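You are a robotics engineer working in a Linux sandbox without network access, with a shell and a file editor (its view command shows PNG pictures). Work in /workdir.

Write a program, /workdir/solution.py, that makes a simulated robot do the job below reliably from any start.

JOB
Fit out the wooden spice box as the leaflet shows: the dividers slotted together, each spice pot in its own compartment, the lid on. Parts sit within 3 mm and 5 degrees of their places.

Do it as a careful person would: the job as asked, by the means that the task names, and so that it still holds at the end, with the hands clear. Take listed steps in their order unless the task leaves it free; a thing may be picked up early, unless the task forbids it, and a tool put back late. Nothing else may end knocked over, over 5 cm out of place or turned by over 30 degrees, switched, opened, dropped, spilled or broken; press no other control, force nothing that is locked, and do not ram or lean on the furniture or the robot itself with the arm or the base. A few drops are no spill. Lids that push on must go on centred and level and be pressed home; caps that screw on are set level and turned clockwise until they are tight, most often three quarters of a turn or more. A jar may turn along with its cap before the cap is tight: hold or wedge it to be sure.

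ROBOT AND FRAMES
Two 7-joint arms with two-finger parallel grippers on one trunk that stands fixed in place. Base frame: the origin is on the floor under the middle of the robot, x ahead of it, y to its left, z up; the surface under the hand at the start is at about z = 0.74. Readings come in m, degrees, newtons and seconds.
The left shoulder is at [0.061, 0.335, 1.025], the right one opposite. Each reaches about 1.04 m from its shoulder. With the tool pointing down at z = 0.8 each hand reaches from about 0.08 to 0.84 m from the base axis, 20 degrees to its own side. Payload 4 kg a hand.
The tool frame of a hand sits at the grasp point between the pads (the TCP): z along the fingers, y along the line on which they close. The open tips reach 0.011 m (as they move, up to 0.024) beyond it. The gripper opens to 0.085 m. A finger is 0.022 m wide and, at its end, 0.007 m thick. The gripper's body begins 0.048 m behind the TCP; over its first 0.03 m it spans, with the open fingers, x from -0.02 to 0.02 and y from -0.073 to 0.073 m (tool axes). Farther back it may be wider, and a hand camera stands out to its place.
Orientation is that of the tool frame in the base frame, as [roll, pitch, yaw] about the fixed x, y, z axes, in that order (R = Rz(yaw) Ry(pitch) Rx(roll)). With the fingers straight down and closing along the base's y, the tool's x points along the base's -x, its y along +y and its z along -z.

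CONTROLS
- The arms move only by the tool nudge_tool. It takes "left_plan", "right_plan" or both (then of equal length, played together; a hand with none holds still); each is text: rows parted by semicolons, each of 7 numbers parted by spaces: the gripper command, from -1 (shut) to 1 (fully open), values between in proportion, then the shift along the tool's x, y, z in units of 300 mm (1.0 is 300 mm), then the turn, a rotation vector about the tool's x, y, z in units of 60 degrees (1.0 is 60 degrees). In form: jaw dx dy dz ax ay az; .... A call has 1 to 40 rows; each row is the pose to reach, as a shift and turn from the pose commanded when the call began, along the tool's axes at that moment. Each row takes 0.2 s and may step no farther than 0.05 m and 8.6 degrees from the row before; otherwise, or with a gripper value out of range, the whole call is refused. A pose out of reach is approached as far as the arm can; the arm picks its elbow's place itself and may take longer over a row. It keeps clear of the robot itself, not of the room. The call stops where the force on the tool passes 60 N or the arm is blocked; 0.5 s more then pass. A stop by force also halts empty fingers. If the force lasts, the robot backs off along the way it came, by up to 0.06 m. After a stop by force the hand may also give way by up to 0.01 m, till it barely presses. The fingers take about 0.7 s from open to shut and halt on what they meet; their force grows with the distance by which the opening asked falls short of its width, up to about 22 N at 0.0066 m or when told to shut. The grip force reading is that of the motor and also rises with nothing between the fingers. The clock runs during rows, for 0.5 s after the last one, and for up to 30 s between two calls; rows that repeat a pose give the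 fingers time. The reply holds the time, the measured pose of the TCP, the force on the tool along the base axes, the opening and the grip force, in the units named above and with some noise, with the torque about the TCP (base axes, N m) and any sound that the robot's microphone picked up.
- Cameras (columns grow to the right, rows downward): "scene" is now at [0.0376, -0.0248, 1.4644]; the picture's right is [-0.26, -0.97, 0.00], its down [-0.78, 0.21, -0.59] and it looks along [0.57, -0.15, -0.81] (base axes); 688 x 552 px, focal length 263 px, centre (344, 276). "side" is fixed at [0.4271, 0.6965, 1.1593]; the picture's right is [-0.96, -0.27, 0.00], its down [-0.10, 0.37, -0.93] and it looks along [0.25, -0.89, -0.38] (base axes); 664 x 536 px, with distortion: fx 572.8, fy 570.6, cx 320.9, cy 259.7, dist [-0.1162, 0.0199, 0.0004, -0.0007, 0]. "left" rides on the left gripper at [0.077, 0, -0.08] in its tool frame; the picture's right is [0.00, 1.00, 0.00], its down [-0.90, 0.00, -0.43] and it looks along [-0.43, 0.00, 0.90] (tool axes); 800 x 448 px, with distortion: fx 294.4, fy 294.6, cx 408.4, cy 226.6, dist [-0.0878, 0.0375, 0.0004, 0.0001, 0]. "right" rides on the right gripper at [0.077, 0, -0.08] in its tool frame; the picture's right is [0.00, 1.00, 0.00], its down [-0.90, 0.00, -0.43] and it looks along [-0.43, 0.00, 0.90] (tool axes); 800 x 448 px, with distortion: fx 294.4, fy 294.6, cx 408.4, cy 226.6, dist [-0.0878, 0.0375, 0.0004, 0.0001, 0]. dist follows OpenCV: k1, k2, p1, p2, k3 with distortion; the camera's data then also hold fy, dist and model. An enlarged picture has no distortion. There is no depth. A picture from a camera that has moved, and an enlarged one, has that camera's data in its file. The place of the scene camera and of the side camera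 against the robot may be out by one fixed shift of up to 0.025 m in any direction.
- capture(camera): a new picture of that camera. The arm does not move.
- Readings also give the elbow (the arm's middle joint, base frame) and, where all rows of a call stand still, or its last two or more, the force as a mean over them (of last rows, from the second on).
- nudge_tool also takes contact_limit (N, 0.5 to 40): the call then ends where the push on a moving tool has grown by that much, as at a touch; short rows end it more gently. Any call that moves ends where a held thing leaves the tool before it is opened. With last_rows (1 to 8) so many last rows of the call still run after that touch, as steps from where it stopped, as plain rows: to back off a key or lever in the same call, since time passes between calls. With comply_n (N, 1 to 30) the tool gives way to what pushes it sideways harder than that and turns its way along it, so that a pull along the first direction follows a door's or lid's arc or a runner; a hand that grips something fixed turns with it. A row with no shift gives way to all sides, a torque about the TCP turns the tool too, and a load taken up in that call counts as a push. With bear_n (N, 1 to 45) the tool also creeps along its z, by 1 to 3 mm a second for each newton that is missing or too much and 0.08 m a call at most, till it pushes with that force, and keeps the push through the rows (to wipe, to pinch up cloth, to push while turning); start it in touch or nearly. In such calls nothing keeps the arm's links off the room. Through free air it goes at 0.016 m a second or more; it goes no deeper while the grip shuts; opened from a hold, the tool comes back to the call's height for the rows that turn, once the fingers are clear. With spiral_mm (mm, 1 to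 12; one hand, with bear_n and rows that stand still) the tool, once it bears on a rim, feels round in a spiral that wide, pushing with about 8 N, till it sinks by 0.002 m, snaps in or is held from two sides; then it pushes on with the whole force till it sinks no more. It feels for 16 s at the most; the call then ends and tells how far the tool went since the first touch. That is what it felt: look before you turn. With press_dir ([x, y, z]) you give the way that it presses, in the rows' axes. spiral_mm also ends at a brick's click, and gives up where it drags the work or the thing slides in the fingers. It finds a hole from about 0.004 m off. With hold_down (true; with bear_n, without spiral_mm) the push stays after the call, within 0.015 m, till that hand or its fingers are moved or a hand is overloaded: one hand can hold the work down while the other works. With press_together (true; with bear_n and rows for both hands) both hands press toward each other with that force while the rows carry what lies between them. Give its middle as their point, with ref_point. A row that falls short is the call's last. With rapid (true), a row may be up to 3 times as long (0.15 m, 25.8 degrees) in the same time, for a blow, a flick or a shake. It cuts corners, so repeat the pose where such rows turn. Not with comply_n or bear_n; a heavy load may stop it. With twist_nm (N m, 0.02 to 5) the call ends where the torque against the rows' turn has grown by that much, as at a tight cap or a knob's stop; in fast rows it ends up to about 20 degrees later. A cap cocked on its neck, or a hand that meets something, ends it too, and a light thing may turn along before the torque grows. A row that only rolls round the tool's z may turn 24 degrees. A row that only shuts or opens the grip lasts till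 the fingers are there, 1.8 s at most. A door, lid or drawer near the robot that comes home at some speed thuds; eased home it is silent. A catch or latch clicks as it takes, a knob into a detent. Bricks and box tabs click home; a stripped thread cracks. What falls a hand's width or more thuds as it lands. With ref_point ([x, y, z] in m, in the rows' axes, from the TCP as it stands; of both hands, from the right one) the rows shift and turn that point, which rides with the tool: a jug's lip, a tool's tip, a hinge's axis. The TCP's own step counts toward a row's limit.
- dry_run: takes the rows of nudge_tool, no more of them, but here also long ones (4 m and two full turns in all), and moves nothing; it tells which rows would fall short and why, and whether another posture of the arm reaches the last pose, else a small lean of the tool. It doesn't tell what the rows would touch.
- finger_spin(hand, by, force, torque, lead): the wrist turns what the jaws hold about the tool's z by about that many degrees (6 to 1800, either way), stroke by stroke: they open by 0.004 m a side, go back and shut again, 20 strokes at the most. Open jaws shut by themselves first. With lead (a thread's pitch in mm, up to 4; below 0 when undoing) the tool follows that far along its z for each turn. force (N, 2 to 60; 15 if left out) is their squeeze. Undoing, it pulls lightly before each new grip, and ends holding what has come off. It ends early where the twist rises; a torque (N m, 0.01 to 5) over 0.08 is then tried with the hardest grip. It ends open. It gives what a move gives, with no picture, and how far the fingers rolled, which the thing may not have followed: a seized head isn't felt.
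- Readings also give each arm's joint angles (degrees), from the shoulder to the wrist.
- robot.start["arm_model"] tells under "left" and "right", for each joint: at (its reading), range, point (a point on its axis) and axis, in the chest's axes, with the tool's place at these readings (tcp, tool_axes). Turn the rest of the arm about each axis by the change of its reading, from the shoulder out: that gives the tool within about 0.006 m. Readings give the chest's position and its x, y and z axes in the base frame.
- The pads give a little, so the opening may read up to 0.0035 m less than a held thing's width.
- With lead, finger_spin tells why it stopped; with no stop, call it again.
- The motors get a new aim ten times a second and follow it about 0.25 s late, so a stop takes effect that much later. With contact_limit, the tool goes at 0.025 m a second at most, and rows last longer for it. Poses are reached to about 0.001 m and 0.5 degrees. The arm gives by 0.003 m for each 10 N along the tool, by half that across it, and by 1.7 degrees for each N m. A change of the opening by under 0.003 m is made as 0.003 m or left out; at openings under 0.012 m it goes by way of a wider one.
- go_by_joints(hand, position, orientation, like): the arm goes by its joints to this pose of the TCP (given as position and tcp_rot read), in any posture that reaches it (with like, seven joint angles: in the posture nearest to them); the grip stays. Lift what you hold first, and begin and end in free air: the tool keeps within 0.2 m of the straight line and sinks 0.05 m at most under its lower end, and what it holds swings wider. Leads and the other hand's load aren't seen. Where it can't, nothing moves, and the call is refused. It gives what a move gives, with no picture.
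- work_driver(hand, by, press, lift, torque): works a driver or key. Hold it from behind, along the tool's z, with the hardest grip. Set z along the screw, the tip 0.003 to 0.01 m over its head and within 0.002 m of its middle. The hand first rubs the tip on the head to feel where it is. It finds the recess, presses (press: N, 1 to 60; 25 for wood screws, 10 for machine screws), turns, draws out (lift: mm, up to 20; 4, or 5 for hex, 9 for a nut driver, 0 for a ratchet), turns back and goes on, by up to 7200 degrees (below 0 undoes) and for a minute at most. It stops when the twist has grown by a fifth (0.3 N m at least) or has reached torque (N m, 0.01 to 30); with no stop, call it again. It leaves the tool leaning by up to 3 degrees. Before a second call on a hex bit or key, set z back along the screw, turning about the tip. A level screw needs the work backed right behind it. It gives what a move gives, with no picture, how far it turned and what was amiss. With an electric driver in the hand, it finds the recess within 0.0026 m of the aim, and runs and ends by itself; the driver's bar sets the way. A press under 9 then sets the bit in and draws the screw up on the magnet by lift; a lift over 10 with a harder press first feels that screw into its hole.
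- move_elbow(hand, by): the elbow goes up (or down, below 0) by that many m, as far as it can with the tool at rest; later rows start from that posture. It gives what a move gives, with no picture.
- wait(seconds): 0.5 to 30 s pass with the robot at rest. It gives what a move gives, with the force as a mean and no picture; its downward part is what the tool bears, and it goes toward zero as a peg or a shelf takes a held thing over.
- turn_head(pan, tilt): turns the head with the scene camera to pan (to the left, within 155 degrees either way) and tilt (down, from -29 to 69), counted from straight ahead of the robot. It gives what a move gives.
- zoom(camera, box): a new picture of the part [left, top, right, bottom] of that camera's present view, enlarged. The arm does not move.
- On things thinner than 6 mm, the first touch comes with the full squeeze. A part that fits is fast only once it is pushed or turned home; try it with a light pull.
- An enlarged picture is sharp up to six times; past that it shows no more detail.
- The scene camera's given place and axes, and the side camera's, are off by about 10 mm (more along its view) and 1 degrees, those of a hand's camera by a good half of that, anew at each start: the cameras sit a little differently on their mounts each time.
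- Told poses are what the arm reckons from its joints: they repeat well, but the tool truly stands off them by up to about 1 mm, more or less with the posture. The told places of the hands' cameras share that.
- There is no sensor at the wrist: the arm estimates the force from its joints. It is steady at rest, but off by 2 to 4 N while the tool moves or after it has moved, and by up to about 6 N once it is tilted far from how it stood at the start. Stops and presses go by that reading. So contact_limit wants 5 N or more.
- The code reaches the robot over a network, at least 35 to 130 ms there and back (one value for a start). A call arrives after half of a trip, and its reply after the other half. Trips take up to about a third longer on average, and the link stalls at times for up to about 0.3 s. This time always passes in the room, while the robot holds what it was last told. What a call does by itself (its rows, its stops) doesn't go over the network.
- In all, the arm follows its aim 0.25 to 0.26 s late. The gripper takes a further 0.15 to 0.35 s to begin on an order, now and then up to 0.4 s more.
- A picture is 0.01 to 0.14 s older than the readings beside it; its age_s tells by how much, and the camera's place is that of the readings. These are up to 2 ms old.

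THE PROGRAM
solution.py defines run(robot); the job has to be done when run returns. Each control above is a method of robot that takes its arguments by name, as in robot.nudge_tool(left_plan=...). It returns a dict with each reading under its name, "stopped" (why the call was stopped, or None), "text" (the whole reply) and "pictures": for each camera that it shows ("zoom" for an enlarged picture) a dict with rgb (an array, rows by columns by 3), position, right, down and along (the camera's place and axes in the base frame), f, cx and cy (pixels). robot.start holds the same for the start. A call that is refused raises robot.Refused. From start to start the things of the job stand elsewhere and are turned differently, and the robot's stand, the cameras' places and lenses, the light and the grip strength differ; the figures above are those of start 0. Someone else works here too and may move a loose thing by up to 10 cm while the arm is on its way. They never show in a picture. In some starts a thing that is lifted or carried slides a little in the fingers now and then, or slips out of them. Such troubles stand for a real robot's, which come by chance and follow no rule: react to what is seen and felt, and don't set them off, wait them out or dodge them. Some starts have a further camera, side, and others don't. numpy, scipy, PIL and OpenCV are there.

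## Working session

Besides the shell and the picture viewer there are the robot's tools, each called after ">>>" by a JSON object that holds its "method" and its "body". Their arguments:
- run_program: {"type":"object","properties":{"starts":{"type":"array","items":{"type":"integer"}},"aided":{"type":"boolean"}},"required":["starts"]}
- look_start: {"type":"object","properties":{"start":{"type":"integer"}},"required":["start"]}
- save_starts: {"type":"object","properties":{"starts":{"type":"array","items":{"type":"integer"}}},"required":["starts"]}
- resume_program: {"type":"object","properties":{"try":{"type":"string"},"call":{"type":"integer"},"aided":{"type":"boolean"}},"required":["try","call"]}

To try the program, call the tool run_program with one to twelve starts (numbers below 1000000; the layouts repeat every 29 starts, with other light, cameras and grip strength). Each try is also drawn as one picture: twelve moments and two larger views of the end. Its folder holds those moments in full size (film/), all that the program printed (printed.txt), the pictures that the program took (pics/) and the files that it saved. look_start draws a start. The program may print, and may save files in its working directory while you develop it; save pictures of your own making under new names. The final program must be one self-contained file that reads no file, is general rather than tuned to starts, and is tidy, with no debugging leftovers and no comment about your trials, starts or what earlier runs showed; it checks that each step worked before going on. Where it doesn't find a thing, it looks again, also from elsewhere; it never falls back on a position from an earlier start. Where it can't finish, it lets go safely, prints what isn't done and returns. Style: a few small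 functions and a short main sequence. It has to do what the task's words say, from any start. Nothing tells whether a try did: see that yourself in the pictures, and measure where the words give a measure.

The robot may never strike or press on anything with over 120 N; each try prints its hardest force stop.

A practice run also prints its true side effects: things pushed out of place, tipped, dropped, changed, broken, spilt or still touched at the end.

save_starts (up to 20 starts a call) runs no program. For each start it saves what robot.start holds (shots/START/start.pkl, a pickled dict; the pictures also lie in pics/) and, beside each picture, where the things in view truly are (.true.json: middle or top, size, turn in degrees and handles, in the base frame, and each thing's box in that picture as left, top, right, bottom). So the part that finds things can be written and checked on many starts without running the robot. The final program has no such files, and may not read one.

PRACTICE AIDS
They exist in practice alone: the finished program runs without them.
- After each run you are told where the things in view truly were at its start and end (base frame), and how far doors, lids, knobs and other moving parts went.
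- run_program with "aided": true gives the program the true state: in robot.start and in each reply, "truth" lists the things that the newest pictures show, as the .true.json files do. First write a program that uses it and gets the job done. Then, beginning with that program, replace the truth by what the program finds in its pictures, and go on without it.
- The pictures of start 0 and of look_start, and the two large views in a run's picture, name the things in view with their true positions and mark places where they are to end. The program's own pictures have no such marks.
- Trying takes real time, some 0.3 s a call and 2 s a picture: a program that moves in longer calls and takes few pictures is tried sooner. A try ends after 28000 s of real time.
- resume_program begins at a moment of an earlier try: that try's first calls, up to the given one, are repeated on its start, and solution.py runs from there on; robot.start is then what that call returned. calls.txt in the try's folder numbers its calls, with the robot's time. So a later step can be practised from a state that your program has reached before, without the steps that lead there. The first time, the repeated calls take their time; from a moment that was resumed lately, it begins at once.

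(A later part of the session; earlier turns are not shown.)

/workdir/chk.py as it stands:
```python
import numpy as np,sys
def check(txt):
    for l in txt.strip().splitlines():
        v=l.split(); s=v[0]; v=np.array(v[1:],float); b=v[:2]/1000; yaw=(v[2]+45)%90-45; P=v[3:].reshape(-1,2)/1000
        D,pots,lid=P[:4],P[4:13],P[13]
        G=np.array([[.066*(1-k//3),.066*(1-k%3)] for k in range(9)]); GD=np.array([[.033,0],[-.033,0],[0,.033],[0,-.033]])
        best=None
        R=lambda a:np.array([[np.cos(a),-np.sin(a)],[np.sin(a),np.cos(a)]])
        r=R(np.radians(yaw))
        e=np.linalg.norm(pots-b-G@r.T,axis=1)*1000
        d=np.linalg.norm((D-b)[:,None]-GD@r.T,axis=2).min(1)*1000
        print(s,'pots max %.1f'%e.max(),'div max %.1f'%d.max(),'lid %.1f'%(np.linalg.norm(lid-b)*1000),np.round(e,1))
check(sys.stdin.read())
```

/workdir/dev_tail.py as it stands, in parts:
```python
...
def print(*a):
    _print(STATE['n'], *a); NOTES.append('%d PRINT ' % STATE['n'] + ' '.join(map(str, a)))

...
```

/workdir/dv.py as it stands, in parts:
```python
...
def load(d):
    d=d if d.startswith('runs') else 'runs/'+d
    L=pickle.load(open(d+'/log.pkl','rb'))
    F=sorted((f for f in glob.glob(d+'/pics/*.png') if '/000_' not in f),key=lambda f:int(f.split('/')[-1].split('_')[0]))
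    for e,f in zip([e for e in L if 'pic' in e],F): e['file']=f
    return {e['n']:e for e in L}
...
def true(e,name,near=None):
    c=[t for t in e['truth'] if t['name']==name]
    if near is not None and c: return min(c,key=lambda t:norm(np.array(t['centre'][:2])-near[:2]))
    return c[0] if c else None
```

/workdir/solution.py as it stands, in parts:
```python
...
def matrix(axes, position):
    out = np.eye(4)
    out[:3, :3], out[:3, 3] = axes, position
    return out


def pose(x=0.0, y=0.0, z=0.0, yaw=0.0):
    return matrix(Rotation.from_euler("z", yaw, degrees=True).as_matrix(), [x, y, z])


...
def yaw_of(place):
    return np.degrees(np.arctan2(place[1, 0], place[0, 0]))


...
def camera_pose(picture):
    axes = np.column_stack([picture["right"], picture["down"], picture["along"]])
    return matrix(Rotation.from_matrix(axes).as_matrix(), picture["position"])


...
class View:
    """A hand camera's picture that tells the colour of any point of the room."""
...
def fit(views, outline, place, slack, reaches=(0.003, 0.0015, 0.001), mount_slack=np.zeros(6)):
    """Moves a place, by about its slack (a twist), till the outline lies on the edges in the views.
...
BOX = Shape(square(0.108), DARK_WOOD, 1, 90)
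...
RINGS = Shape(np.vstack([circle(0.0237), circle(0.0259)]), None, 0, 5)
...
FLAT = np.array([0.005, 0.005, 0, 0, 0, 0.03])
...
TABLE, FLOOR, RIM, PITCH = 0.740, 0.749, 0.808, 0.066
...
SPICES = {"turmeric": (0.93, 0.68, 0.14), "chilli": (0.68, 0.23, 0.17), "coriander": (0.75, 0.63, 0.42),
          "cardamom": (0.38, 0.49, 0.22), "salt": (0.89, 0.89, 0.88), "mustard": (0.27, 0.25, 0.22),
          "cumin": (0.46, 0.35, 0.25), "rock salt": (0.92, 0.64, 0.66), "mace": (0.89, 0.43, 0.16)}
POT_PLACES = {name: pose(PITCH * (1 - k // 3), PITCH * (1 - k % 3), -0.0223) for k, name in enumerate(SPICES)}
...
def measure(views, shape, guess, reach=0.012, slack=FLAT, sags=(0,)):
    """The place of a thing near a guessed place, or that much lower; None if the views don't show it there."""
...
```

>>> {"method": "run_program", "body": {"starts": [112,113,114,115,116,117,118,119,120,121,122,123]}}

```text
start 112: the program ran to its end; ended at 681 s after 478 calls; force stops 0; side effects: none; picture: runs/028_start112/film.png
truly, at the start (base frame, m): spice box middle [0.64, 0.02, 0.774], turned -90.0 degrees; slotted divider middle [0.486, 0.322, 0.77], turned -107.0 degrees; slotted divider middle [0.519, 0.312, 0.77], turned -107.0 degrees; slotted divider middle [0.551, 0.302, 0.77], turned -107.0 degrees; slotted divider middle [0.584, 0.292, 0.77], turned -107.0 degrees; turmeric pot middle [0.529, -0.29, 0.765], turned -169.0 degrees; chilli pot middle [0.711, -0.436, 0.765], turned -156.0 degrees; coriander pot middle [0.794, 0.095, 0.765], turned 99.0 degrees; cardamom pot middle [0.678, -0.336, 0.765], turned -98.0 degrees; salt pot middle [0.77, -0.252, 0.765], turned 158.0 degrees; mustard pot middle [0.413, 0.007, 0.765], turned 59.0 degrees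; cumin pot middle [0.607, -0.191, 0.765], turned 5.0 degrees; rock salt pot middle [0.725, -0.144, 0.765], turned -64.0 degrees; mace pot middle [0.765, -0.336, 0.765], turned 26.0 degrees; glazed lid middle [0.883, 0.301, 0.758], turned 20.0 degrees; divider rest middle [0.535, 0.307, 0.752], turned -107.0 degrees
truly, at the end (base frame, m): spice box middle [0.64, 0.02, 0.774], turned -90.0 degrees; slotted divider middle [0.639, 0.053, 0.768], turned 0.0 degrees; slotted divider middle [0.607, 0.02, 0.768], turned -90.0 degrees; slotted divider middle [0.639, -0.013, 0.768], turned 0.0 degrees; slotted divider middle [0.673, 0.02, 0.768], turned -90.0 degrees; turmeric pot middle [0.707, 0.087, 0.774], turned -144.0 degrees; chilli pot middle [0.706, 0.019, 0.774], turned -126.0 degrees; coriander pot middle [0.707, -0.046, 0.774], turned 84.0 degrees; cardamom pot middle [0.64, 0.085, 0.774], turned -74.0 degrees; salt pot middle [0.641, 0.02, 0.774], turned 173.0 degrees; mustard pot middle [0.64, -0.046, 0.774], turned 45.0 degrees; cumin pot middle [0.574, 0.086, 0.774], turned 20.0 degrees; rock salt pot middle [0.574, 0.021, 0.774], turned -54.0 degrees; mace pot middle [0.575, -0.046, 0.774], turned 48.0 degrees; glazed lid middle [0.64, 0.02, 0.82], turned 0.0 degrees; divider rest middle [0.536, 0.307, 0.752], turned -107.0 degrees
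divider with its slots down: it slid in the fingers
turmeric: it has moved
mace: the right arm stopped: stopped in row 9 (right hand): the held thing left the tool; the commanded pose is now the measured one
mace: it is not where it should be
The spice box is fitted out.

start 113: the program ran to its end; ended at 586 s after 435 calls; force stops 0; side effects: none; picture: runs/028_start113/film.png
truly, at the start (base frame, m): spice box middle [0.707, 0.035, 0.774], turned 1.0 degrees; slotted divider middle [0.507, 0.265, 0.77], turned -77.0 degrees; slotted divider middle [0.54, 0.273, 0.77], turned -77.0 degrees; slotted divider middle [0.573, 0.28, 0.77], turned -77.0 degrees; slotted divider middle [0.606, 0.288, 0.77], turned -77.0 degrees; turmeric pot middle [0.522, -0.076, 0.765], turned -28.0 degrees; chilli pot middle [0.805, -0.237, 0.765], turned 15.0 degrees; coriander pot middle [0.77, -0.16, 0.765], turned 89.0 degrees; cardamom pot middle [0.705, -0.372, 0.765], turned 72.0 degrees; salt pot middle [0.41, -0.124, 0.765], turned -29.0 degrees; mustard pot middle [0.506, 0.082, 0.765], turned 128.0 degrees; cumin pot middle [0.681, -0.223, 0.765], turned -70.0 degrees; rock salt pot middle [0.478, -0.271, 0.765], turned -28.0 degrees; mace pot middle [0.598, -0.308, 0.765], turned 82.0 degrees; glazed lid middle [0.877, 0.282, 0.758], turned 173.0 degrees; divider rest middle [0.556, 0.277, 0.752], turned -77.0 degrees
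truly, at the end (base frame, m): spice box middle [0.707, 0.035, 0.774], turned 1.0 degrees; slotted divider middle [0.707, 0.001, 0.768], turned 1.0 degrees; slotted divider middle [0.739, 0.035, 0.768], turned -89.0 degrees; slotted divider middle [0.706, 0.068, 0.768], turned 1.0 degrees; slotted divider middle [0.673, 0.033, 0.768], turned -89.0 degrees; turmeric pot middle [0.771, 0.103, 0.774], turned -22.0 degrees; chilli pot middle [0.773, 0.038, 0.774], turned 27.0 degrees; coriander pot middle [0.774, -0.029, 0.774], turned 96.0 degrees; cardamom pot middle [0.706, 0.102, 0.774], turned 99.0 degrees; salt pot middle [0.707, 0.036, 0.774], turned -12.0 degrees; mustard pot middle [0.709, -0.03, 0.774], turned 119.0 degrees; cumin pot middle [0.639, 0.1, 0.774], turned -54.0 degrees; rock salt pot middle [0.641, 0.034, 0.774], turned -2.0 degrees; mace pot middle [0.644, -0.032, 0.774], turned 94.0 degrees; glazed lid middle [0.707, 0.034, 0.82], turned -178.0 degrees; divider rest middle [0.556, 0.277, 0.752], turned -77.0 degrees
The spice box is fitted out.

start 114: the program ran to its end; ended at 613 s after 451 calls; force stops 0; side effects: none; picture: runs/028_start114/film.png
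truly, at the start (base frame, m): spice box middle [0.59, 0.02, 0.774], turned -90.0 degrees; slotted divider middle [0.409, 0.299, 0.77], turned -103.0 degrees; slotted divider middle [0.442, 0.291, 0.77], turned -103.0 degrees; slotted divider middle [0.475, 0.283, 0.77], turned -103.0 degrees; slotted divider middle [0.508, 0.275, 0.77], turned -103.0 degrees; turmeric pot middle [0.528, -0.148, 0.765], turned 70.0 degrees; chilli pot middle [0.743, -0.114, 0.765], turned 6.0 degrees; coriander pot middle [0.395, -0.085, 0.765], turned 97.0 degrees; cardamom pot middle [0.647, -0.32, 0.765], turned 1.0 degrees; salt pot middle [0.403, -0.241, 0.765], turned 81.0 degrees; mustard pot middle [0.56, -0.273, 0.765], turned -130.0 degrees; cumin pot middle [0.691, -0.426, 0.765], turned 96.0 degrees; rock salt pot middle [0.703, -0.206, 0.765], turned -9.0 degrees; mace pot middle [0.602, -0.421, 0.765], turned -46.0 degrees; glazed lid middle [0.825, 0.327, 0.758], turned -98.0 degrees; divider rest middle [0.459, 0.287, 0.752], turned -103.0 degrees
truly, at the end (base frame, m): spice box middle [0.59, 0.02, 0.774], turned -90.0 degrees; slotted divider middle [0.589, 0.053, 0.768], turned 0.0 degrees; slotted divider middle [0.557, 0.02, 0.768], turned -90.0 degrees; slotted divider middle [0.59, -0.012, 0.768], turned 0.0 degrees; slotted divider middle [0.623, 0.02, 0.768], turned -90.0 degrees; turmeric pot middle [0.656, 0.087, 0.774], turned 75.0 degrees; chilli pot middle [0.656, 0.021, 0.774], turned 21.0 degrees; coriander pot middle [0.656, -0.045, 0.774], turned 102.0 degrees; cardamom pot middle [0.59, 0.087, 0.774], turned 23.0 degrees; salt pot middle [0.59, 0.022, 0.774], turned 126.0 degrees; mustard pot middle [0.59, -0.045, 0.774], turned -120.0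 degrees; cumin pot middle [0.525, 0.086, 0.774], turned 172.0 degrees; rock salt pot middle [0.523, 0.021, 0.774], turned 5.0 degrees; mace pot middle [0.524, -0.045, 0.774], turned -11.0 degrees; glazed lid middle [0.591, 0.02, 0.82], turned -90.0 degrees; divider rest middle [0.458, 0.287, 0.752], turned -103.0 degrees
cumin: it has moved
cumin: the right arm stopped: stopped in row 4 (right hand): the held thing left the tool; the commanded pose is now the measured one
cumin: it is not where it should be
The spice box is fitted out.

start 115: the program ran to its end; ended at 684 s after 506 calls; force stops 0; side effects: none; picture: runs/028_start115/film.png
truly, at the start (base frame, m): spice box middle [0.607, -0.005, 0.774], turned 91.0 degrees; slotted divider middle [0.466, 0.256, 0.77], turned -78.0 degrees; slotted divider middle [0.499, 0.263, 0.77], turned -78.0 degrees; slotted divider middle [0.533, 0.271, 0.77], turned -78.0 degrees; slotted divider middle [0.566, 0.278, 0.77], turned -78.0 degrees; turmeric pot middle [0.606, -0.269, 0.765], turned 3.0 degrees; chilli pot middle [0.814, -0.385, 0.765], turned -56.0 degrees; coriander pot middle [0.384, -0.083, 0.765], turned -71.0 degrees; cardamom pot middle [0.348, -0.191, 0.765], turned 132.0 degrees; salt pot middle [0.433, -0.386, 0.765], turned -28.0 degrees; mustard pot middle [0.537, -0.192, 0.765], turned -107.0 degrees; cumin pot middle [0.718, -0.275, 0.765], turned 97.0 degrees; rock salt pot middle [0.55, -0.448, 0.765], turned -172.0 degrees; mace pot middle [0.507, -0.275, 0.765], turned -158.0 degrees; glazed lid middle [0.762, 0.25, 0.758], turned 13.0 degrees
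truly, at the end (base frame, m): spice box middle [0.607, -0.005, 0.774], turned 91.0 degrees; slotted divider middle [0.608, -0.037, 0.768], turned 1.0 degrees; slotted divider middle [0.641, -0.005, 0.768], turned -90.0 degrees; slotted divider middle [0.608, 0.028, 0.768], turned 0.0 degrees; slotted divider middle [0.575, -0.005, 0.768], turned -89.0 degrees; turmeric pot middle [0.674, 0.061, 0.774], turned 14.0 degrees; chilli pot middle [0.674, -0.004, 0.774], turned -35.0 degrees; coriander pot middle [0.674, -0.07, 0.774], turned -71.0 degrees; cardamom pot middle [0.607, 0.061, 0.774], turned 178.0 degrees; salt pot middle [0.608, -0.003, 0.774], turned 28.0 degrees; mustard pot middle [0.608, -0.07, 0.774], turned -101.0 degrees; cumin pot middle [0.542, 0.062, 0.774], turned 118.0 degrees; rock salt pot middle [0.542, -0.005, 0.774], turned -131.0 degrees; mace pot middle [0.542, -0.072, 0.774], turned -147.0 degrees; glazed lid middle [0.608, -0.005, 0.82], turned 0.0 degrees; green mould lid middle [0.5, 0.44, 0.75], turned -90.0 degrees
divider with its slots down: it slid in the fingers
divider with its slots down: it slid in the fingers
lid: it does not go home
The spice box is fitted out.

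start 116: the program ran to its end; ended at 608 s after 452 calls; force stops 0; side effects: none; picture: runs/028_start116/film.png
truly, at the start (base frame, m): spice box middle [0.702, -0.076, 0.774], turned -87.0 degrees; slotted divider middle [0.519, 0.191, 0.77], turned -89.0 degrees; slotted divider middle [0.553, 0.192, 0.77], turned -89.0 degrees; slotted divider middle [0.587, 0.192, 0.77], turned -89.0 degrees; slotted divider middle [0.621, 0.193, 0.77], turned -89.0 degrees; turmeric pot middle [0.671, -0.496, 0.765], turned -29.0 degrees; chilli pot middle [0.796, -0.31, 0.765], turned 17.0 degrees; coriander pot middle [0.459, -0.44, 0.765], turned -89.0 degrees; cardamom pot middle [0.723, -0.41, 0.765], turned 80.0 degrees; salt pot middle [0.622, -0.339, 0.765], turned -52.0 degrees; mustard pot middle [0.656, -0.244, 0.765], turned 29.0 degrees; cumin pot middle [0.49, -0.04, 0.765], turned -83.0 degrees; rock salt pot middle [0.477, -0.159, 0.765], turned 159.0 degrees; mace pot middle [0.583, -0.482, 0.765], turned 131.0 degrees; glazed lid middle [0.865, 0.191, 0.758], turned -97.0 degrees; divider rest middle [0.57, 0.192, 0.752], turned -89.0 degrees
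truly, at the end (base frame, m): spice box middle [0.702, -0.076, 0.774], turned -87.0 degrees; slotted divider middle [0.704, -0.109, 0.768], turned 2.0 degrees; slotted divider middle [0.735, -0.075, 0.768], turned -87.0 degrees; slotted divider middle [0.701, -0.043, 0.768], turned 2.0 degrees; slotted divider middle [0.669, -0.077, 0.768], turned -87.0 degrees; turmeric pot middle [0.766, -0.008, 0.774], turned 9.0 degrees; chilli pot middle [0.769, -0.073, 0.774], turned 30.0 degrees; coriander pot middle [0.771, -0.139, 0.774], turned -46.0 degrees; cardamom pot middle [0.7, -0.009, 0.774], turned 106.0 degrees; salt pot middle [0.703, -0.077, 0.774], turned -39.0 degrees; mustard pot middle [0.705, -0.142, 0.774], turned 32.0 degrees; cumin pot middle [0.635, -0.013, 0.774], turned -85.0 degrees; rock salt pot middle [0.637, -0.079, 0.774], turned 157.0 degrees; mace pot middle [0.64, -0.145, 0.774], turned 164.0 degrees; glazed lid middle [0.703, -0.076, 0.82], turned -88.0 degrees; green mould lid middle [0.6, 0.39, 0.75], turned -90.0 degrees
The spice box is fitted out.

start 117: the program ran to its end; ended at 616 s after 443 calls; force stops 0; side effects: none; picture: runs/028_start117/film.png
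truly, at the start (base frame, m): spice box middle [0.663, 0.039, 0.774], turned -91.0 degrees; slotted divider middle [0.519, 0.307, 0.77], turned -83.0 degrees; slotted divider middle [0.553, 0.311, 0.77], turned -83.0 degrees; slotted divider middle [0.587, 0.316, 0.77], turned -83.0 degrees; slotted divider middle [0.62, 0.32, 0.77], turned -83.0 degrees; turmeric pot middle [0.743, -0.248, 0.765], turned 35.0 degrees; chilli pot middle [0.571, -0.134, 0.765], turned -155.0 degrees; coriander pot middle [0.654, -0.203, 0.765], turned -10.0 degrees; cardamom pot middle [0.564, -0.261, 0.765], turned 81.0 degrees; salt pot middle [0.597, -0.438, 0.765], turned 6.0 degrees; mustard pot middle [0.669, -0.352, 0.765], turned 79.0 degrees; cumin pot middle [0.363, -0.207, 0.765], turned 7.0 degrees; rock salt pot middle [0.752, -0.156, 0.765], turned 137.0 degrees; mace pot middle [0.461, 0.081, 0.765], turned 79.0 degrees; glazed lid middle [0.859, 0.289, 0.758], turned -85.0 degrees; divider rest middle [0.57, 0.314, 0.752], turned -83.0 degrees
truly, at the end (base frame, m): spice box middle [0.663, 0.039, 0.774], turned -91.0 degrees; slotted divider middle [0.662, 0.006, 0.768], turned -1.0 degrees; slotted divider middle [0.696, 0.038, 0.768], turned -91.0 degrees; slotted divider middle [0.664, 0.072, 0.768], turned -1.0 degrees; slotted divider middle [0.63, 0.04, 0.768], turned -91.0 degrees; turmeric pot middle [0.73, 0.104, 0.774], turned 43.0 degrees; chilli pot middle [0.73, 0.038, 0.774], turned -152.0 degrees; coriander pot middle [0.729, -0.027, 0.774], turned -1.0 degrees; cardamom pot middle [0.665, 0.106, 0.774], turned 94.0 degrees; salt pot middle [0.663, 0.039, 0.774], turned 40.0 degrees; mustard pot middle [0.662, -0.027, 0.774], turned 93.0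 degrees; cumin pot middle [0.599, 0.106, 0.774], turned 56.0 degrees; rock salt pot middle [0.598, 0.04, 0.774], turned 145.0 degrees; mace pot middle [0.596, -0.025, 0.774], turned 61.0 degrees; glazed lid middle [0.663, 0.038, 0.82], turned -91.0 degrees; divider rest middle [0.57, 0.314, 0.752], turned -83.0 degrees
turmeric: it has moved
mace: the right arm stopped: stopped in row 6 (right hand): the held thing left the tool; the commanded pose is now the measured one
The spice box is fitted out.

start 118: the program ran to its end; ended at 625 s after 424 calls; force stops 0; side effects: none; picture: runs/028_start118/film.png
truly, at the start (base frame, m): spice box middle [0.595, -0.077, 0.774], turned -91.0 degrees; slotted divider middle [0.425, 0.174, 0.77], turned -102.0 degrees; slotted divider middle [0.459, 0.167, 0.77], turned -102.0 degrees; slotted divider middle [0.492, 0.16, 0.77], turned -102.0 degrees; slotted divider middle [0.525, 0.153, 0.77], turned -102.0 degrees; turmeric pot middle [0.44, -0.518, 0.765], turned 83.0 degrees; chilli pot middle [0.441, -0.308, 0.765], turned 113.0 degrees; coriander pot middle [0.656, -0.274, 0.765], turned 145.0 degrees; cardamom pot middle [0.708, -0.51, 0.765], turned 176.0 degrees; salt pot middle [0.358, -0.417, 0.765], turned -154.0 degrees; mustard pot middle [0.692, -0.405, 0.765], turned 176.0 degrees; cumin pot middle [0.379, -0.199, 0.765], turned 6.0 degrees; rock salt pot middle [0.749, 0.004, 0.765], turned -178.0 degrees; mace pot middle [0.589, -0.384, 0.765], turned -166.0 degrees; glazed lid middle [0.777, 0.191, 0.758], turned -165.0 degrees; divider rest middle [0.475, 0.164, 0.752], turned -102.0 degrees
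truly, at the end (base frame, m): spice box middle [0.595, -0.077, 0.774], turned -91.0 degrees; slotted divider middle [0.596, -0.043, 0.768], turned -1.0 degrees; slotted divider middle [0.562, -0.076, 0.768], turned -91.0 degrees; slotted divider middle [0.594, -0.109, 0.768], turned -1.0 degrees; slotted divider middle [0.628, -0.077, 0.768], turned -91.0 degrees; turmeric pot middle [0.662, -0.011, 0.774], turned 142.0 degrees; chilli pot middle [0.661, -0.076, 0.774], turned 148.0 degrees; coriander pot middle [0.659, -0.143, 0.774], turned 149.0 degrees; cardamom pot middle [0.596, -0.012, 0.774], turned -140.0 degrees; salt pot middle [0.596, -0.076, 0.774], turned -81.0 degrees; mustard pot middle [0.593, -0.142, 0.774], turned -161.0 degrees; cumin pot middle [0.531, -0.009, 0.774], turned 45.0 degrees; rock salt pot middle [0.529, -0.075, 0.774], turned -174.0 degrees; mace pot middle [0.528, -0.14, 0.774], turned -148.0 degrees; glazed lid middle [0.595, -0.077, 0.82], turned 179.0 degrees; green mould lid middle [0.5, 0.39, 0.75], turned -90.0 degrees
The spice box is fitted out.

start 119: the program ran to its end; ended at 702 s after 504 calls; force stops 0; side effects: none; picture: runs/028_start119/film.png
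truly, at the start (base frame, m): spice box middle [0.64, 0.02, 0.774], turned -90.0 degrees; slotted divider middle [0.599, 0.303, 0.77], turned -64.0 degrees; slotted divider middle [0.63, 0.318, 0.77], turned -64.0 degrees; slotted divider middle [0.66, 0.333, 0.77], turned -64.0 degrees; slotted divider middle [0.691, 0.348, 0.77], turned -64.0 degrees; turmeric pot middle [0.328, -0.161, 0.765], turned 95.0 degrees; chilli pot middle [0.728, -0.248, 0.765], turned -128.0 degrees; coriander pot middle [0.553, -0.212, 0.765], turned -10.0 degrees; cardamom pot middle [0.794, -0.41, 0.765], turned -139.0 degrees; salt pot middle [0.56, -0.363, 0.765], turned 168.0 degrees; mustard pot middle [0.709, -0.142, 0.765], turned -113.0 degrees; cumin pot middle [0.43, -0.236, 0.765], turned -101.0 degrees; rock salt pot middle [0.797, -0.027, 0.765], turned -81.0 degrees; mace pot middle [0.453, -0.037, 0.765], turned -168.0 degrees; glazed lid middle [0.889, 0.313, 0.758], turned 166.0 degrees; divider rest middle [0.645, 0.326, 0.752], turned -64.0 degrees
truly, at the end (base frame, m): spice box middle [0.64, 0.02, 0.774], turned -90.0 degrees; slotted divider middle [0.64, -0.013, 0.768], turned 0.0 degrees; slotted divider middle [0.673, 0.02, 0.768], turned -90.0 degrees; slotted divider middle [0.64, 0.053, 0.768], turned 0.0 degrees; slotted divider middle [0.607, 0.02, 0.768], turned -90.0 degrees; turmeric pot middle [0.707, 0.087, 0.774], turned 131.0 degrees; chilli pot middle [0.706, 0.021, 0.774], turned -113.0 degrees; coriander pot middle [0.706, -0.045, 0.774], turned -5.0 degrees; cardamom pot middle [0.64, 0.087, 0.774], turned -101.0 degrees; salt pot middle [0.64, 0.021, 0.774], turned -170.0 degrees; mustard pot middle [0.64, -0.044, 0.774], turned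 -107.0 degrees; cumin pot middle [0.574, 0.087, 0.774], turned -61.0 degrees; rock salt pot middle [0.574, 0.021, 0.774], turned -65.0 degrees; mace pot middle [0.575, -0.045, 0.774], turned -178.0 degrees; glazed lid middle [0.64, 0.02, 0.82], turned -180.0 degrees; green mould lid middle [0.55, 0.49, 0.75], turned -90.0 degrees
divider with its slots up: it slid in the fingers
rock salt: it has moved
mace: the right arm stopped: stopped in row 5 (right hand): the held thing left the tool; the commanded pose is now the measured one
lid: it does not go home
The spice box is fitted out.

start 120: the program ran to its end; ended at 600 s after 444 calls; force stops 0; side effects: none; picture: runs/028_start120/film.png
truly, at the start (base frame, m): spice box middle [0.532, -0.001, 0.774], turned -92.0 degrees; slotted divider middle [0.573, 0.249, 0.77], turned -83.0 degrees; slotted divider middle [0.606, 0.253, 0.77], turned -83.0 degrees; slotted divider middle [0.64, 0.257, 0.77], turned -83.0 degrees; slotted divider middle [0.674, 0.262, 0.77], turned -83.0 degrees; turmeric pot middle [0.602, -0.277, 0.765], turned 106.0 degrees; chilli pot middle [0.748, -0.173, 0.765], turned 132.0 degrees; coriander pot middle [0.747, -0.089, 0.765], turned 173.0 degrees; cardamom pot middle [0.757, -0.391, 0.765], turned 96.0 degrees; salt pot middle [0.454, -0.286, 0.765], turned 173.0 degrees; mustard pot middle [0.648, -0.193, 0.765], turned -119.0 degrees; cumin pot middle [0.739, -0.275, 0.765], turned 164.0 degrees; rock salt pot middle [0.628, -0.439, 0.765], turned -88.0 degrees; mace pot middle [0.43, -0.415, 0.765], turned -136.0 degrees; glazed lid middle [0.866, 0.216, 0.758], turned -87.0 degrees; divider rest middle [0.623, 0.255, 0.752], turned -83.0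 degrees
truly, at the end (base frame, m): spice box middle [0.532, -0.001, 0.774], turned -92.0 degrees; slotted divider middle [0.531, -0.034, 0.768], turned -2.0 degrees; slotted divider middle [0.565, -0.003, 0.768], turned -92.0 degrees; slotted divider middle [0.533, 0.032, 0.768], turned -2.0 degrees; slotted divider middle [0.499, 0.0, 0.768], turned -92.0 degrees; turmeric pot middle [0.601, 0.062, 0.774], turned 123.0 degrees; chilli pot middle [0.597, -0.004, 0.774], turned 136.0 degrees; coriander pot middle [0.594, -0.07, 0.774], turned 176.0 degrees; cardamom pot middle [0.535, 0.064, 0.774], turned 129.0 degrees; salt pot middle [0.531, -0.002, 0.774], turned -143.0 degrees; mustard pot middle [0.53, -0.067, 0.774], turned -110.0 degrees; cumin pot middle [0.468, 0.067, 0.774], turned -173.0 degrees; rock salt pot middle [0.466, 0.001, 0.774], turned -45.0 degrees; mace pot middle [0.463, -0.065, 0.774], turned -68.0 degrees; glazed lid middle [0.533, -0.002, 0.82], turned -92.0 degrees; green mould lid middle [0.55, 0.44, 0.75], turned -90.0 degrees
chilli: it has moved
cumin: it is not where it should be
The spice box is fitted out.

start 121: the program ran to its end; ended at 533 s after 396 calls; force stops 0; side effects: none; picture: runs/028_start121/film.png
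truly, at the start (base frame, m): spice box middle [0.637, 0.006, 0.774], turned -89.0 degrees; slotted divider middle [0.491, 0.241, 0.77], turned -66.0 degrees; slotted divider middle [0.523, 0.255, 0.77], turned -66.0 degrees; slotted divider middle [0.554, 0.268, 0.77], turned -66.0 degrees; slotted divider middle [0.585, 0.282, 0.77], turned -66.0 degrees; turmeric pot middle [0.624, -0.391, 0.765], turned -111.0 degrees; chilli pot middle [0.714, -0.175, 0.765], turned -176.0 degrees; coriander pot middle [0.451, -0.141, 0.765], turned -34.0 degrees; cardamom pot middle [0.812, -0.364, 0.765], turned -46.0 degrees; salt pot middle [0.524, -0.301, 0.765], turned -83.0 degrees; mustard pot middle [0.794, -0.058, 0.765], turned 161.0 degrees; cumin pot middle [0.636, -0.205, 0.765], turned -82.0 degrees; rock salt pot middle [0.424, -0.033, 0.765], turned 58.0 degrees; mace pot middle [0.691, -0.285, 0.765], turned 72.0 degrees; glazed lid middle [0.836, 0.268, 0.758], turned -95.0 degrees; divider rest middle [0.538, 0.262, 0.752], turned -66.0 degrees
truly, at the end (base frame, m): spice box middle [0.637, 0.006, 0.774], turned -89.0 degrees; slotted divider middle [0.638, -0.027, 0.768], turned 1.0 degrees; slotted divider middle [0.67, 0.007, 0.768], turned -89.0 degrees; slotted divider middle [0.636, 0.039, 0.768], turned 1.0 degrees; slotted divider middle [0.603, 0.005, 0.768], turned -89.0 degrees; turmeric pot middle [0.701, 0.074, 0.774], turned -85.0 degrees; chilli pot middle [0.703, 0.008, 0.774], turned -164.0 degrees; coriander pot middle [0.705, -0.058, 0.774], turned -34.0 degrees; cardamom pot middle [0.636, 0.072, 0.774], turned -25.0 degrees; salt pot middle [0.637, 0.007, 0.774], turned -67.0 degrees; mustard pot middle [0.639, -0.06, 0.774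], turned 168.0 degrees; cumin pot middle [0.57, 0.07, 0.774], turned -70.0 degrees; rock salt pot middle [0.572, 0.005, 0.774], turned 55.0 degrees; mace pot middle [0.573, -0.062, 0.774], turned 87.0 degrees; glazed lid middle [0.637, 0.006, 0.82], turned -89.0 degrees; divider rest middle [0.538, 0.262, 0.752], turned -66.0 degrees
The spice box is fitted out.

start 122: the program ran to its end; ended at 533 s after 387 calls; force stops 0; side effects: none; picture: runs/028_start122/film.png
truly, at the start (base frame, m): spice box middle [0.59, -0.03, 0.774], turned -90.0 degrees; slotted divider middle [0.462, 0.281, 0.77], turned -120.0 degrees; slotted divider middle [0.492, 0.264, 0.77], turned -120.0 degrees; slotted divider middle [0.521, 0.246, 0.77], turned -120.0 degrees; slotted divider middle [0.55, 0.229, 0.77], turned -120.0 degrees; turmeric pot middle [0.432, -0.332, 0.765], turned -150.0 degrees; chilli pot middle [0.667, -0.272, 0.765], turned -89.0 degrees; coriander pot middle [0.421, -0.014, 0.765], turned 105.0 degrees; cardamom pot middle [0.575, -0.422, 0.765], turned -13.0 degrees; salt pot middle [0.38, -0.125, 0.765], turned 81.0 degrees; mustard pot middle [0.542, -0.209, 0.765], turned -129.0 degrees; cumin pot middle [0.748, -0.097, 0.765], turned 11.0 degrees; rock salt pot middle [0.741, -0.014, 0.765], turned 79.0 degrees; mace pot middle [0.414, -0.211, 0.765], turned -176.0 degrees; glazed lid middle [0.768, 0.245, 0.758], turned -120.0 degrees; divider rest middle [0.506, 0.255, 0.752], turned -120.0 degrees
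truly, at the end (base frame, m): spice box middle [0.59, -0.03, 0.774], turned -90.0 degrees; slotted divider middle [0.59, 0.003, 0.768], turned 0.0 degrees; slotted divider middle [0.557, -0.03, 0.768], turned -90.0 degrees; slotted divider middle [0.591, -0.063, 0.768], turned 0.0 degrees; slotted divider middle [0.623, -0.03, 0.768], turned -90.0 degrees; turmeric pot middle [0.656, 0.036, 0.774], turned -100.0 degrees; chilli pot middle [0.656, -0.03, 0.774], turned -74.0 degrees; coriander pot middle [0.656, -0.096, 0.774], turned 89.0 degrees; cardamom pot middle [0.59, 0.036, 0.774], turned 21.0 degrees; salt pot middle [0.59, -0.031, 0.774], turned 101.0 degrees; mustard pot middle [0.591, -0.097, 0.774], turned -124.0 degrees; cumin pot middle [0.524, 0.036, 0.774], turned 22.0 degrees; rock salt pot middle [0.524, -0.03, 0.774], turned 84.0 degrees; mace pot middle [0.525, -0.096, 0.774], turned -140.0 degrees; glazed lid middle [0.59, -0.031, 0.82], turned 180.0 degrees; green mould lid middle [0.5, 0.44, 0.75], turned -90.0 degrees
The spice box is fitted out.

start 123: the program ran to its end; ended at 545 s after 402 calls; force stops 0; side effects: none; picture: runs/028_start123/film.png
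truly, at the start (base frame, m): spice box middle [0.593, 0.02, 0.774], turned -89.0 degrees; slotted divider middle [0.485, 0.245, 0.77], turned -73.0 degrees; slotted divider middle [0.518, 0.255, 0.77], turned -73.0 degrees; slotted divider middle [0.55, 0.265, 0.77], turned -73.0 degrees; slotted divider middle [0.583, 0.275, 0.77], turned -73.0 degrees; turmeric pot middle [0.494, -0.182, 0.765], turned 70.0 degrees; chilli pot middle [0.726, -0.14, 0.765], turned -82.0 degrees; coriander pot middle [0.376, -0.151, 0.765], turned 126.0 degrees; cardamom pot middle [0.589, -0.347, 0.765], turned 25.0 degrees; salt pot middle [0.363, -0.32, 0.765], turned -68.0 degrees; mustard pot middle [0.694, -0.289, 0.765], turned 147.0 degrees; cumin pot middle [0.607, -0.224, 0.765], turned 159.0 degrees; rock salt pot middle [0.376, -0.236, 0.765], turned -98.0 degrees; mace pot middle [0.415, -0.038, 0.765], turned 51.0 degrees; glazed lid middle [0.803, 0.314, 0.758], turned 6.0 degrees; divider rest middle [0.534, 0.26, 0.752], turned -73.0 degrees
truly, at the end (base frame, m): spice box middle [0.593, 0.02, 0.774], turned -89.0 degrees; slotted divider middle [0.594, -0.014, 0.768], turned 1.0 degrees; slotted divider middle [0.626, 0.02, 0.768], turned -89.0 degrees; slotted divider middle [0.592, 0.053, 0.768], turned 1.0 degrees; slotted divider middle [0.56, 0.019, 0.768], turned -89.0 degrees; turmeric pot middle [0.658, 0.088, 0.774], turned 76.0 degrees; chilli pot middle [0.661, 0.022, 0.774], turned -75.0 degrees; coriander pot middle [0.66, -0.044, 0.774], turned 147.0 degrees; cardamom pot middle [0.593, 0.085, 0.774], turned 52.0 degrees; salt pot middle [0.594, 0.02, 0.774], turned -6.0 degrees; mustard pot middle [0.595, -0.046, 0.774], turned 163.0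 degrees; cumin pot middle [0.527, 0.085, 0.774], turned 175.0 degrees; rock salt pot middle [0.528, 0.019, 0.774], turned -47.0 degrees; mace pot middle [0.529, -0.048, 0.774], turned 47.0 degrees; glazed lid middle [0.593, 0.02, 0.82], turned 1.0 degrees; divider rest middle [0.534, 0.26, 0.752], turned -73.0 degrees
The spice box is fitted out.
```

```bash
cd /workdir && cmp solution.py runs/028_start123/solution.py && cmp solution.py runs/027_start100/solution.py && echo "same file as tried" && python3 chk.py <<'EOF'
112 640 20 -90 639 53 607 20 639 -13 673 20 707 87 706 19 707 -46 640 85 641 20 640 -46 574 86 574 21 575 -46 640 20
113 707 35 1 707 1 739 35 706 68 673 33 771 103 773 38 774 -29 706 102 707 36 709 -30 639 100 641 34 644 -32 707 34
114 590 20 -90 589 53 557 20 590 -12 623 20 656 87 656 21 656 -45 590 87 590 22 590 -45 525 86 523 21 524 -45 591 20
115 607 -5 91 608 -37 641 -5 608 28 575 -5 674 61 674 -4 674 -70 607 61 608 -3 608 -70 542 62 542 -5 542 -72 608 -5
116 702 -76 -87 704 -109 735 -75 701 -43 669 -77 766 -8 769 -73 771 -139 700 -9 703 -77 705 -142 635 -13 637 -79 640 -145 703 -76
117 663 39 -91 662 6 696 38 664 72 630 40 730 104 730 38 729 -27 665 106 663 39 662 -27 599 106 598 40 596 -25 663 38
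118 595 -77 -91 596 -43 562 -76 594 -109 628 -77 662 -11 661 -76 659 -143 596 -12 596 -76 593 -142 531 -9 529 -75 528 -140 595 -77
119 640 20 -90 640 -13 673 20 640 53 607 20 707 87 706 21 706 -45 640 87 640 21 640 -44 574 87 574 21 575 -45 640 20
120 532 -1 -92 531 -34 565 -3 533 32 499 0 601 62 597 -4 594 -70 535 64 531 -2 530 -67 468 67 466 1 463 -65 533 -2
121 637 6 -89 638 -27 670 7 636 39 603 5 701 74 703 8 705 -58 636 72 637 7 639 -60 570 70 572 5 573 -62 637 6
122 590 -30 -90 590 3 557 -30 591 -63 623 -30 656 36 656 -30 656 -96 590 36 590 -31 591 -97 524 36 524 -30 525 -96 590 -31
123 593 20 -89 594 -14 626 20 592 53 560 19 658 88 661 22 660 -44 593 85 595 -46 595 -46 527 85 528 19 529 -48 593 20
EOF
echo "123 with the salt pot as reported:"; echo "123 593 20 -89 594 -14 626 20 592 53 560 19 658 88 661 22 660 -44 593 85 594 20 595 -46 527 85 528 19 529 -48 593 20" | python3 chk.py
cat runs/027_start*/printed.txt runs/028_start*/printed.txt | sed 's/^[a-z ]*: //; s/stopped in row [0-9]*//' | sort | uniq -c | sort -rn
grep -n "note(\|# dev\|truth\|open(\|pickle" solution.py; python3 -m pyflakes solution.py 2>&1 | head
```

```text
same file as tried
112 pots max 1.4 div max 1.0 lid 0.0 [1.4 1.  1.  1.  1.  0.  0.  1.  1. ]
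113 pots max 1.8 div max 1.7 lid 1.0 [1.2 1.8 0.9 1.  1.  1.3 0.9 0.2 1.8]
114 pots max 2.0 div max 1.0 lid 1.0 [1.  1.  1.  1.  2.  1.  1.  1.4 1. ]
115 pots max 3.0 div max 1.6 lid 1.0 [2.4 1.  0.2 1.2 2.2 1.  3.  1.5 0.2]
116 pots max 2.4 div max 0.7 lid 1.0 [2.1 1.2 0.7 1.8 1.4 0.5 2.4 1.  0.6]
117 pots max 1.6 div max 0.4 lid 1.0 [0.2 1.  1.6 1.3 0.  0.2 0.9 1.  0.9]
118 pots max 2.2 div max 1.1 lid 0.0 [1.2 2.2 1.4 1.  1.4 1.3 1.2 0.8 1.8]
119 pots max 2.0 div max 0.0 lid 0.0 [1.4 1.  1.  1.  1.  2.  1.  1.  1.4]
120 pots max 1.8 div max 0.8 lid 1.4 [1.  1.2 1.8 1.2 1.4 0.3 0.4 0.3 0.8]
121 pots max 1.2 div max 1.1 lid 0.0 [1.2 0.8 1.2 0.2 1.  0.8 0.9 1.  1.2]
122 pots max 1.4 div max 1.0 lid 1.0 [0.  0.  0.  0.  1.  1.4 0.  0.  1. ]
123 pots max 66.0 div max 1.1 lid 0.0 [ 0.9  2.2  0.9  1.5 66.   0.8  1.2  1.   1.2]
123 with the salt pot as reported:
123 pots max 2.2 div max 1.1 lid 0.0 [0.9 2.2 0.9 1.5 1.  0.8 1.2 1.  1.2]
     24 The spice box is fitted out.
      8 it slid in the fingers
      7 the right arm stopped:  (right hand): the held thing left the tool; the commanded pose is now the measured one
      7 it has moved
      3 it is not where it should be
      3 it does not go home
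python3.13: No module named pyflakes
```

View /workdir/runs/028_start119/film.png

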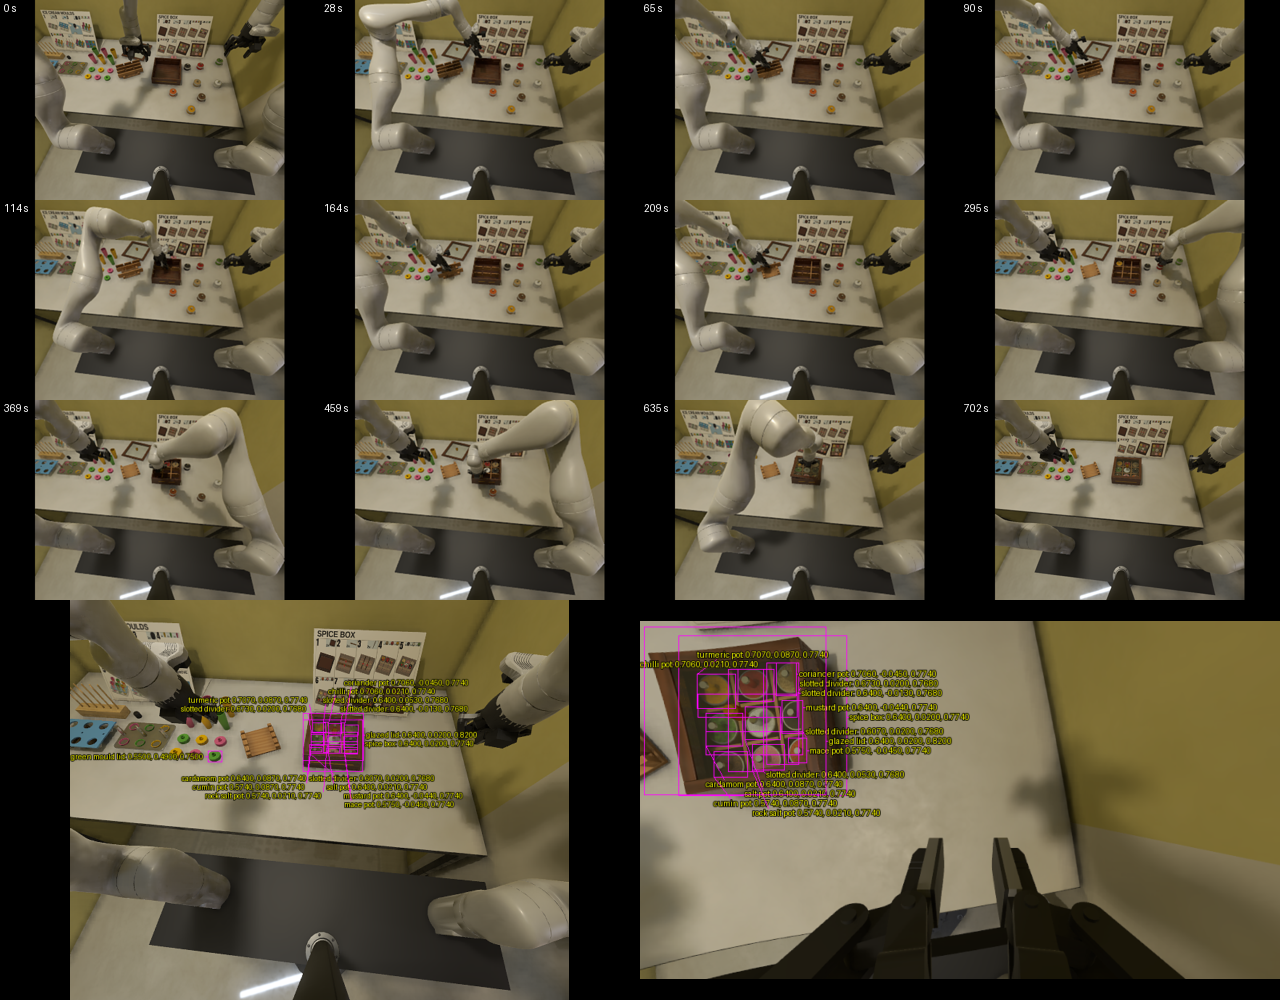

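>>> {"method": "save_starts", "body": {"starts": [115,104,116]}}

```text
shots/115: start.pkl, pics/000_scene.true.json, pics/000_right.true.json, pics/000_left.true.json, pics/000_side.true.json
shots/104: start.pkl, pics/000_scene.true.json, pics/000_right.true.json, pics/000_left.true.json, pics/000_side.true.json
shots/116: start.pkl, pics/000_scene.true.json, pics/000_right.true.json, pics/000_left.true.json, pics/000_side.true.json
```

```bash
cd /workdir && ls runs/028_start115/pics | wc -l; ls runs/028_start115/pics | tail -24; ls runs/028_start115/film; tail -5 runs/028_start115/calls.txt | cut -c1-200; python3 - <<'EOF'
import json,glob
for f in glob.glob('shots/28/pics/*.true.json')[:1]:
    print([t for t in json.load(open(f))['things'] if 'box' in t['name']])
EOF
```

```text
352
499_left.json
499_left.png
501_left.json
501_left.png
506_left.json
506_left.png
509_left.json
509_left.png
514_left.json
514_left.png
527_left.json
527_left.png
529_left.json
529_left.png
532_left.json
532_left.png
535_left.json
535_left.png
539_left.json
539_left.png
544_left.json
544_left.png
554_left.json
554_left.png
00_0s.png
01_26s.png
02_62s.png
03_88s.png
04_114s.png
05_165s.png
06_206s.png
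07_291s.png
08_362s.png
09_447s.png
10_624s.png
11_684s.png
502 678.4 s nudge_tool
503 680.0 s nudge_tool
504 681.2 s nudge_tool
505 681.2 s capture
506 684.3 s nudge_tool
[{'name': 'spice box', 'centre': [0.607, -0.005, 0.774], 'size': [0.216, 0.216, 0.068], 'yaw': 91.0, 'tilt': 0, 'foot_top_z': [0.74, 0.808], 'box': [185, 235, 335, 318]}]
```

```bash
cd /workdir && cat > t_fine.py <<'EOF'
import sys,glob,json
from PIL import Image
from solution import *
def load(f):
    p=json.load(open(f[:-4]+'.json')); p=p.get('camera',p) if isinstance(p.get('camera'),dict) else p
    p['rgb']=np.array(Image.open(f).convert('RGB')); return p
CAM=matrix(Rotation.from_matrix(np.array([[0,1,0],[-.9,0,-.43],[-.43,0,.9]]).T).as_matrix(),[.077,0,-.08])
def view(f,trim=np.eye(4)):
    p=load(f); c=camera_pose(p); return View(p,c@trim,c@inv(CAM),0.05)
run,box=sys.argv[1],pose(float(sys.argv[2]),float(sys.argv[3]),RIM,float(sys.argv[4]))
fs=sorted(glob.glob(f'runs/{run}/pics/*_right.png')); fs=[f for f in fs if '/000_' not in f]
box,share,trim=fit([view(f) for f in fs[:4]],BOX.outline,box,FLAT,(0.025,0.018,0.012,0.008,0.005,0.003,0.002,0.001,0.001),np.repeat([0.002,0.001],3))
print(run,'box',np.round(box[:2,3]*1000,1),'yaw %.2f share %.2f'%(yaw_of(box),share))
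E={n:[] for n in SPICES}
for f in fs[-7:]:
    v=view(f,trim); b=measure([v],BOX,box,0.003,FLAT)
    if b is None: continue
    for n,spot in POT_PLACES.items():
        p=measure([v],RINGS,b@spot,0.005)
        if p is not None: E[n].append((inv(b@spot)@p)[:2,3]*1000)
for n,e in E.items():
    if e: print('  %-10s views %d'%(n,len(e)),np.round(np.median(e,0),1),'-> %.1f mm'%norm(np.median(e,0)))
EOF
python3 t_fine.py 028_start115 .607 -.005 1; python3 t_fine.py 027_start104 .635 -.021 7; python3 t_fine.py 028_start116 .702 -.076 3
```

```text
028_start115 box [607.2  -4.2] yaw 0.56 share 0.98
  turmeric   views 5 [ 1.5 -1.2] -> 1.9 mm
  chilli     views 6 [0.7 0.4] -> 0.8 mm
  coriander  views 6 [ 0.2 -0.1] -> 0.2 mm
  cardamom   views 6 [0.6 0.1] -> 0.6 mm
  salt       views 5 [1.2 1.3] -> 1.7 mm
  mustard    views 4 [0.5 0.3] -> 0.6 mm
  cumin      views 5 [1.  0.9] -> 1.4 mm
  rock salt  views 4 [0.6 0.6] -> 0.9 mm
  mace       views 3 [ 0.5 -0.5] -> 0.7 mm
027_start104 box [634.7 -21.3] yaw 6.49 share 0.98
  turmeric   views 5 [ 0.5 -0.9] -> 1.0 mm
  chilli     views 6 [1.1 0.1] -> 1.2 mm
  coriander  views 3 [-0.7  1.3] -> 1.5 mm
  cardamom   views 6 [ 1.1 -0.7] -> 1.4 mm
  salt       views 5 [-0.5  0.6] -> 0.8 mm
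  mustard    views 6 [0.6 1.1] -> 1.3 mm
  cumin      views 5 [-0.3  2.1] -> 2.1 mm
  rock salt  views 6 [-0.1 -1.3] -> 1.4 mm
  mace       views 4 [-0.4 -0.6] -> 0.7 mm
028_start116 box [702.1 -76.2] yaw 2.79 share 0.98
  turmeric   views 7 [ 0.5 -0.6] -> 0.8 mm
  chilli     views 7 [ 1.  -0.5] -> 1.1 mm
  coriander  views 7 [0.1 0.3] -> 0.3 mm
  cardamom   views 6 [ 0.8 -0.2] -> 0.8 mm
  salt       views 6 [ 0.6 -0.9] -> 1.1 mm
  mustard    views 7 [-0.1  0.2] -> 0.2 mm
  cumin      views 6 [ 0.9 -0.3] -> 1.0 mm
  rock salt  views 2 [-0.1 -0. ] -> 0.1 mm
  mace       views 4 [ 2.2 -0.2] -> 2.2 mm
```

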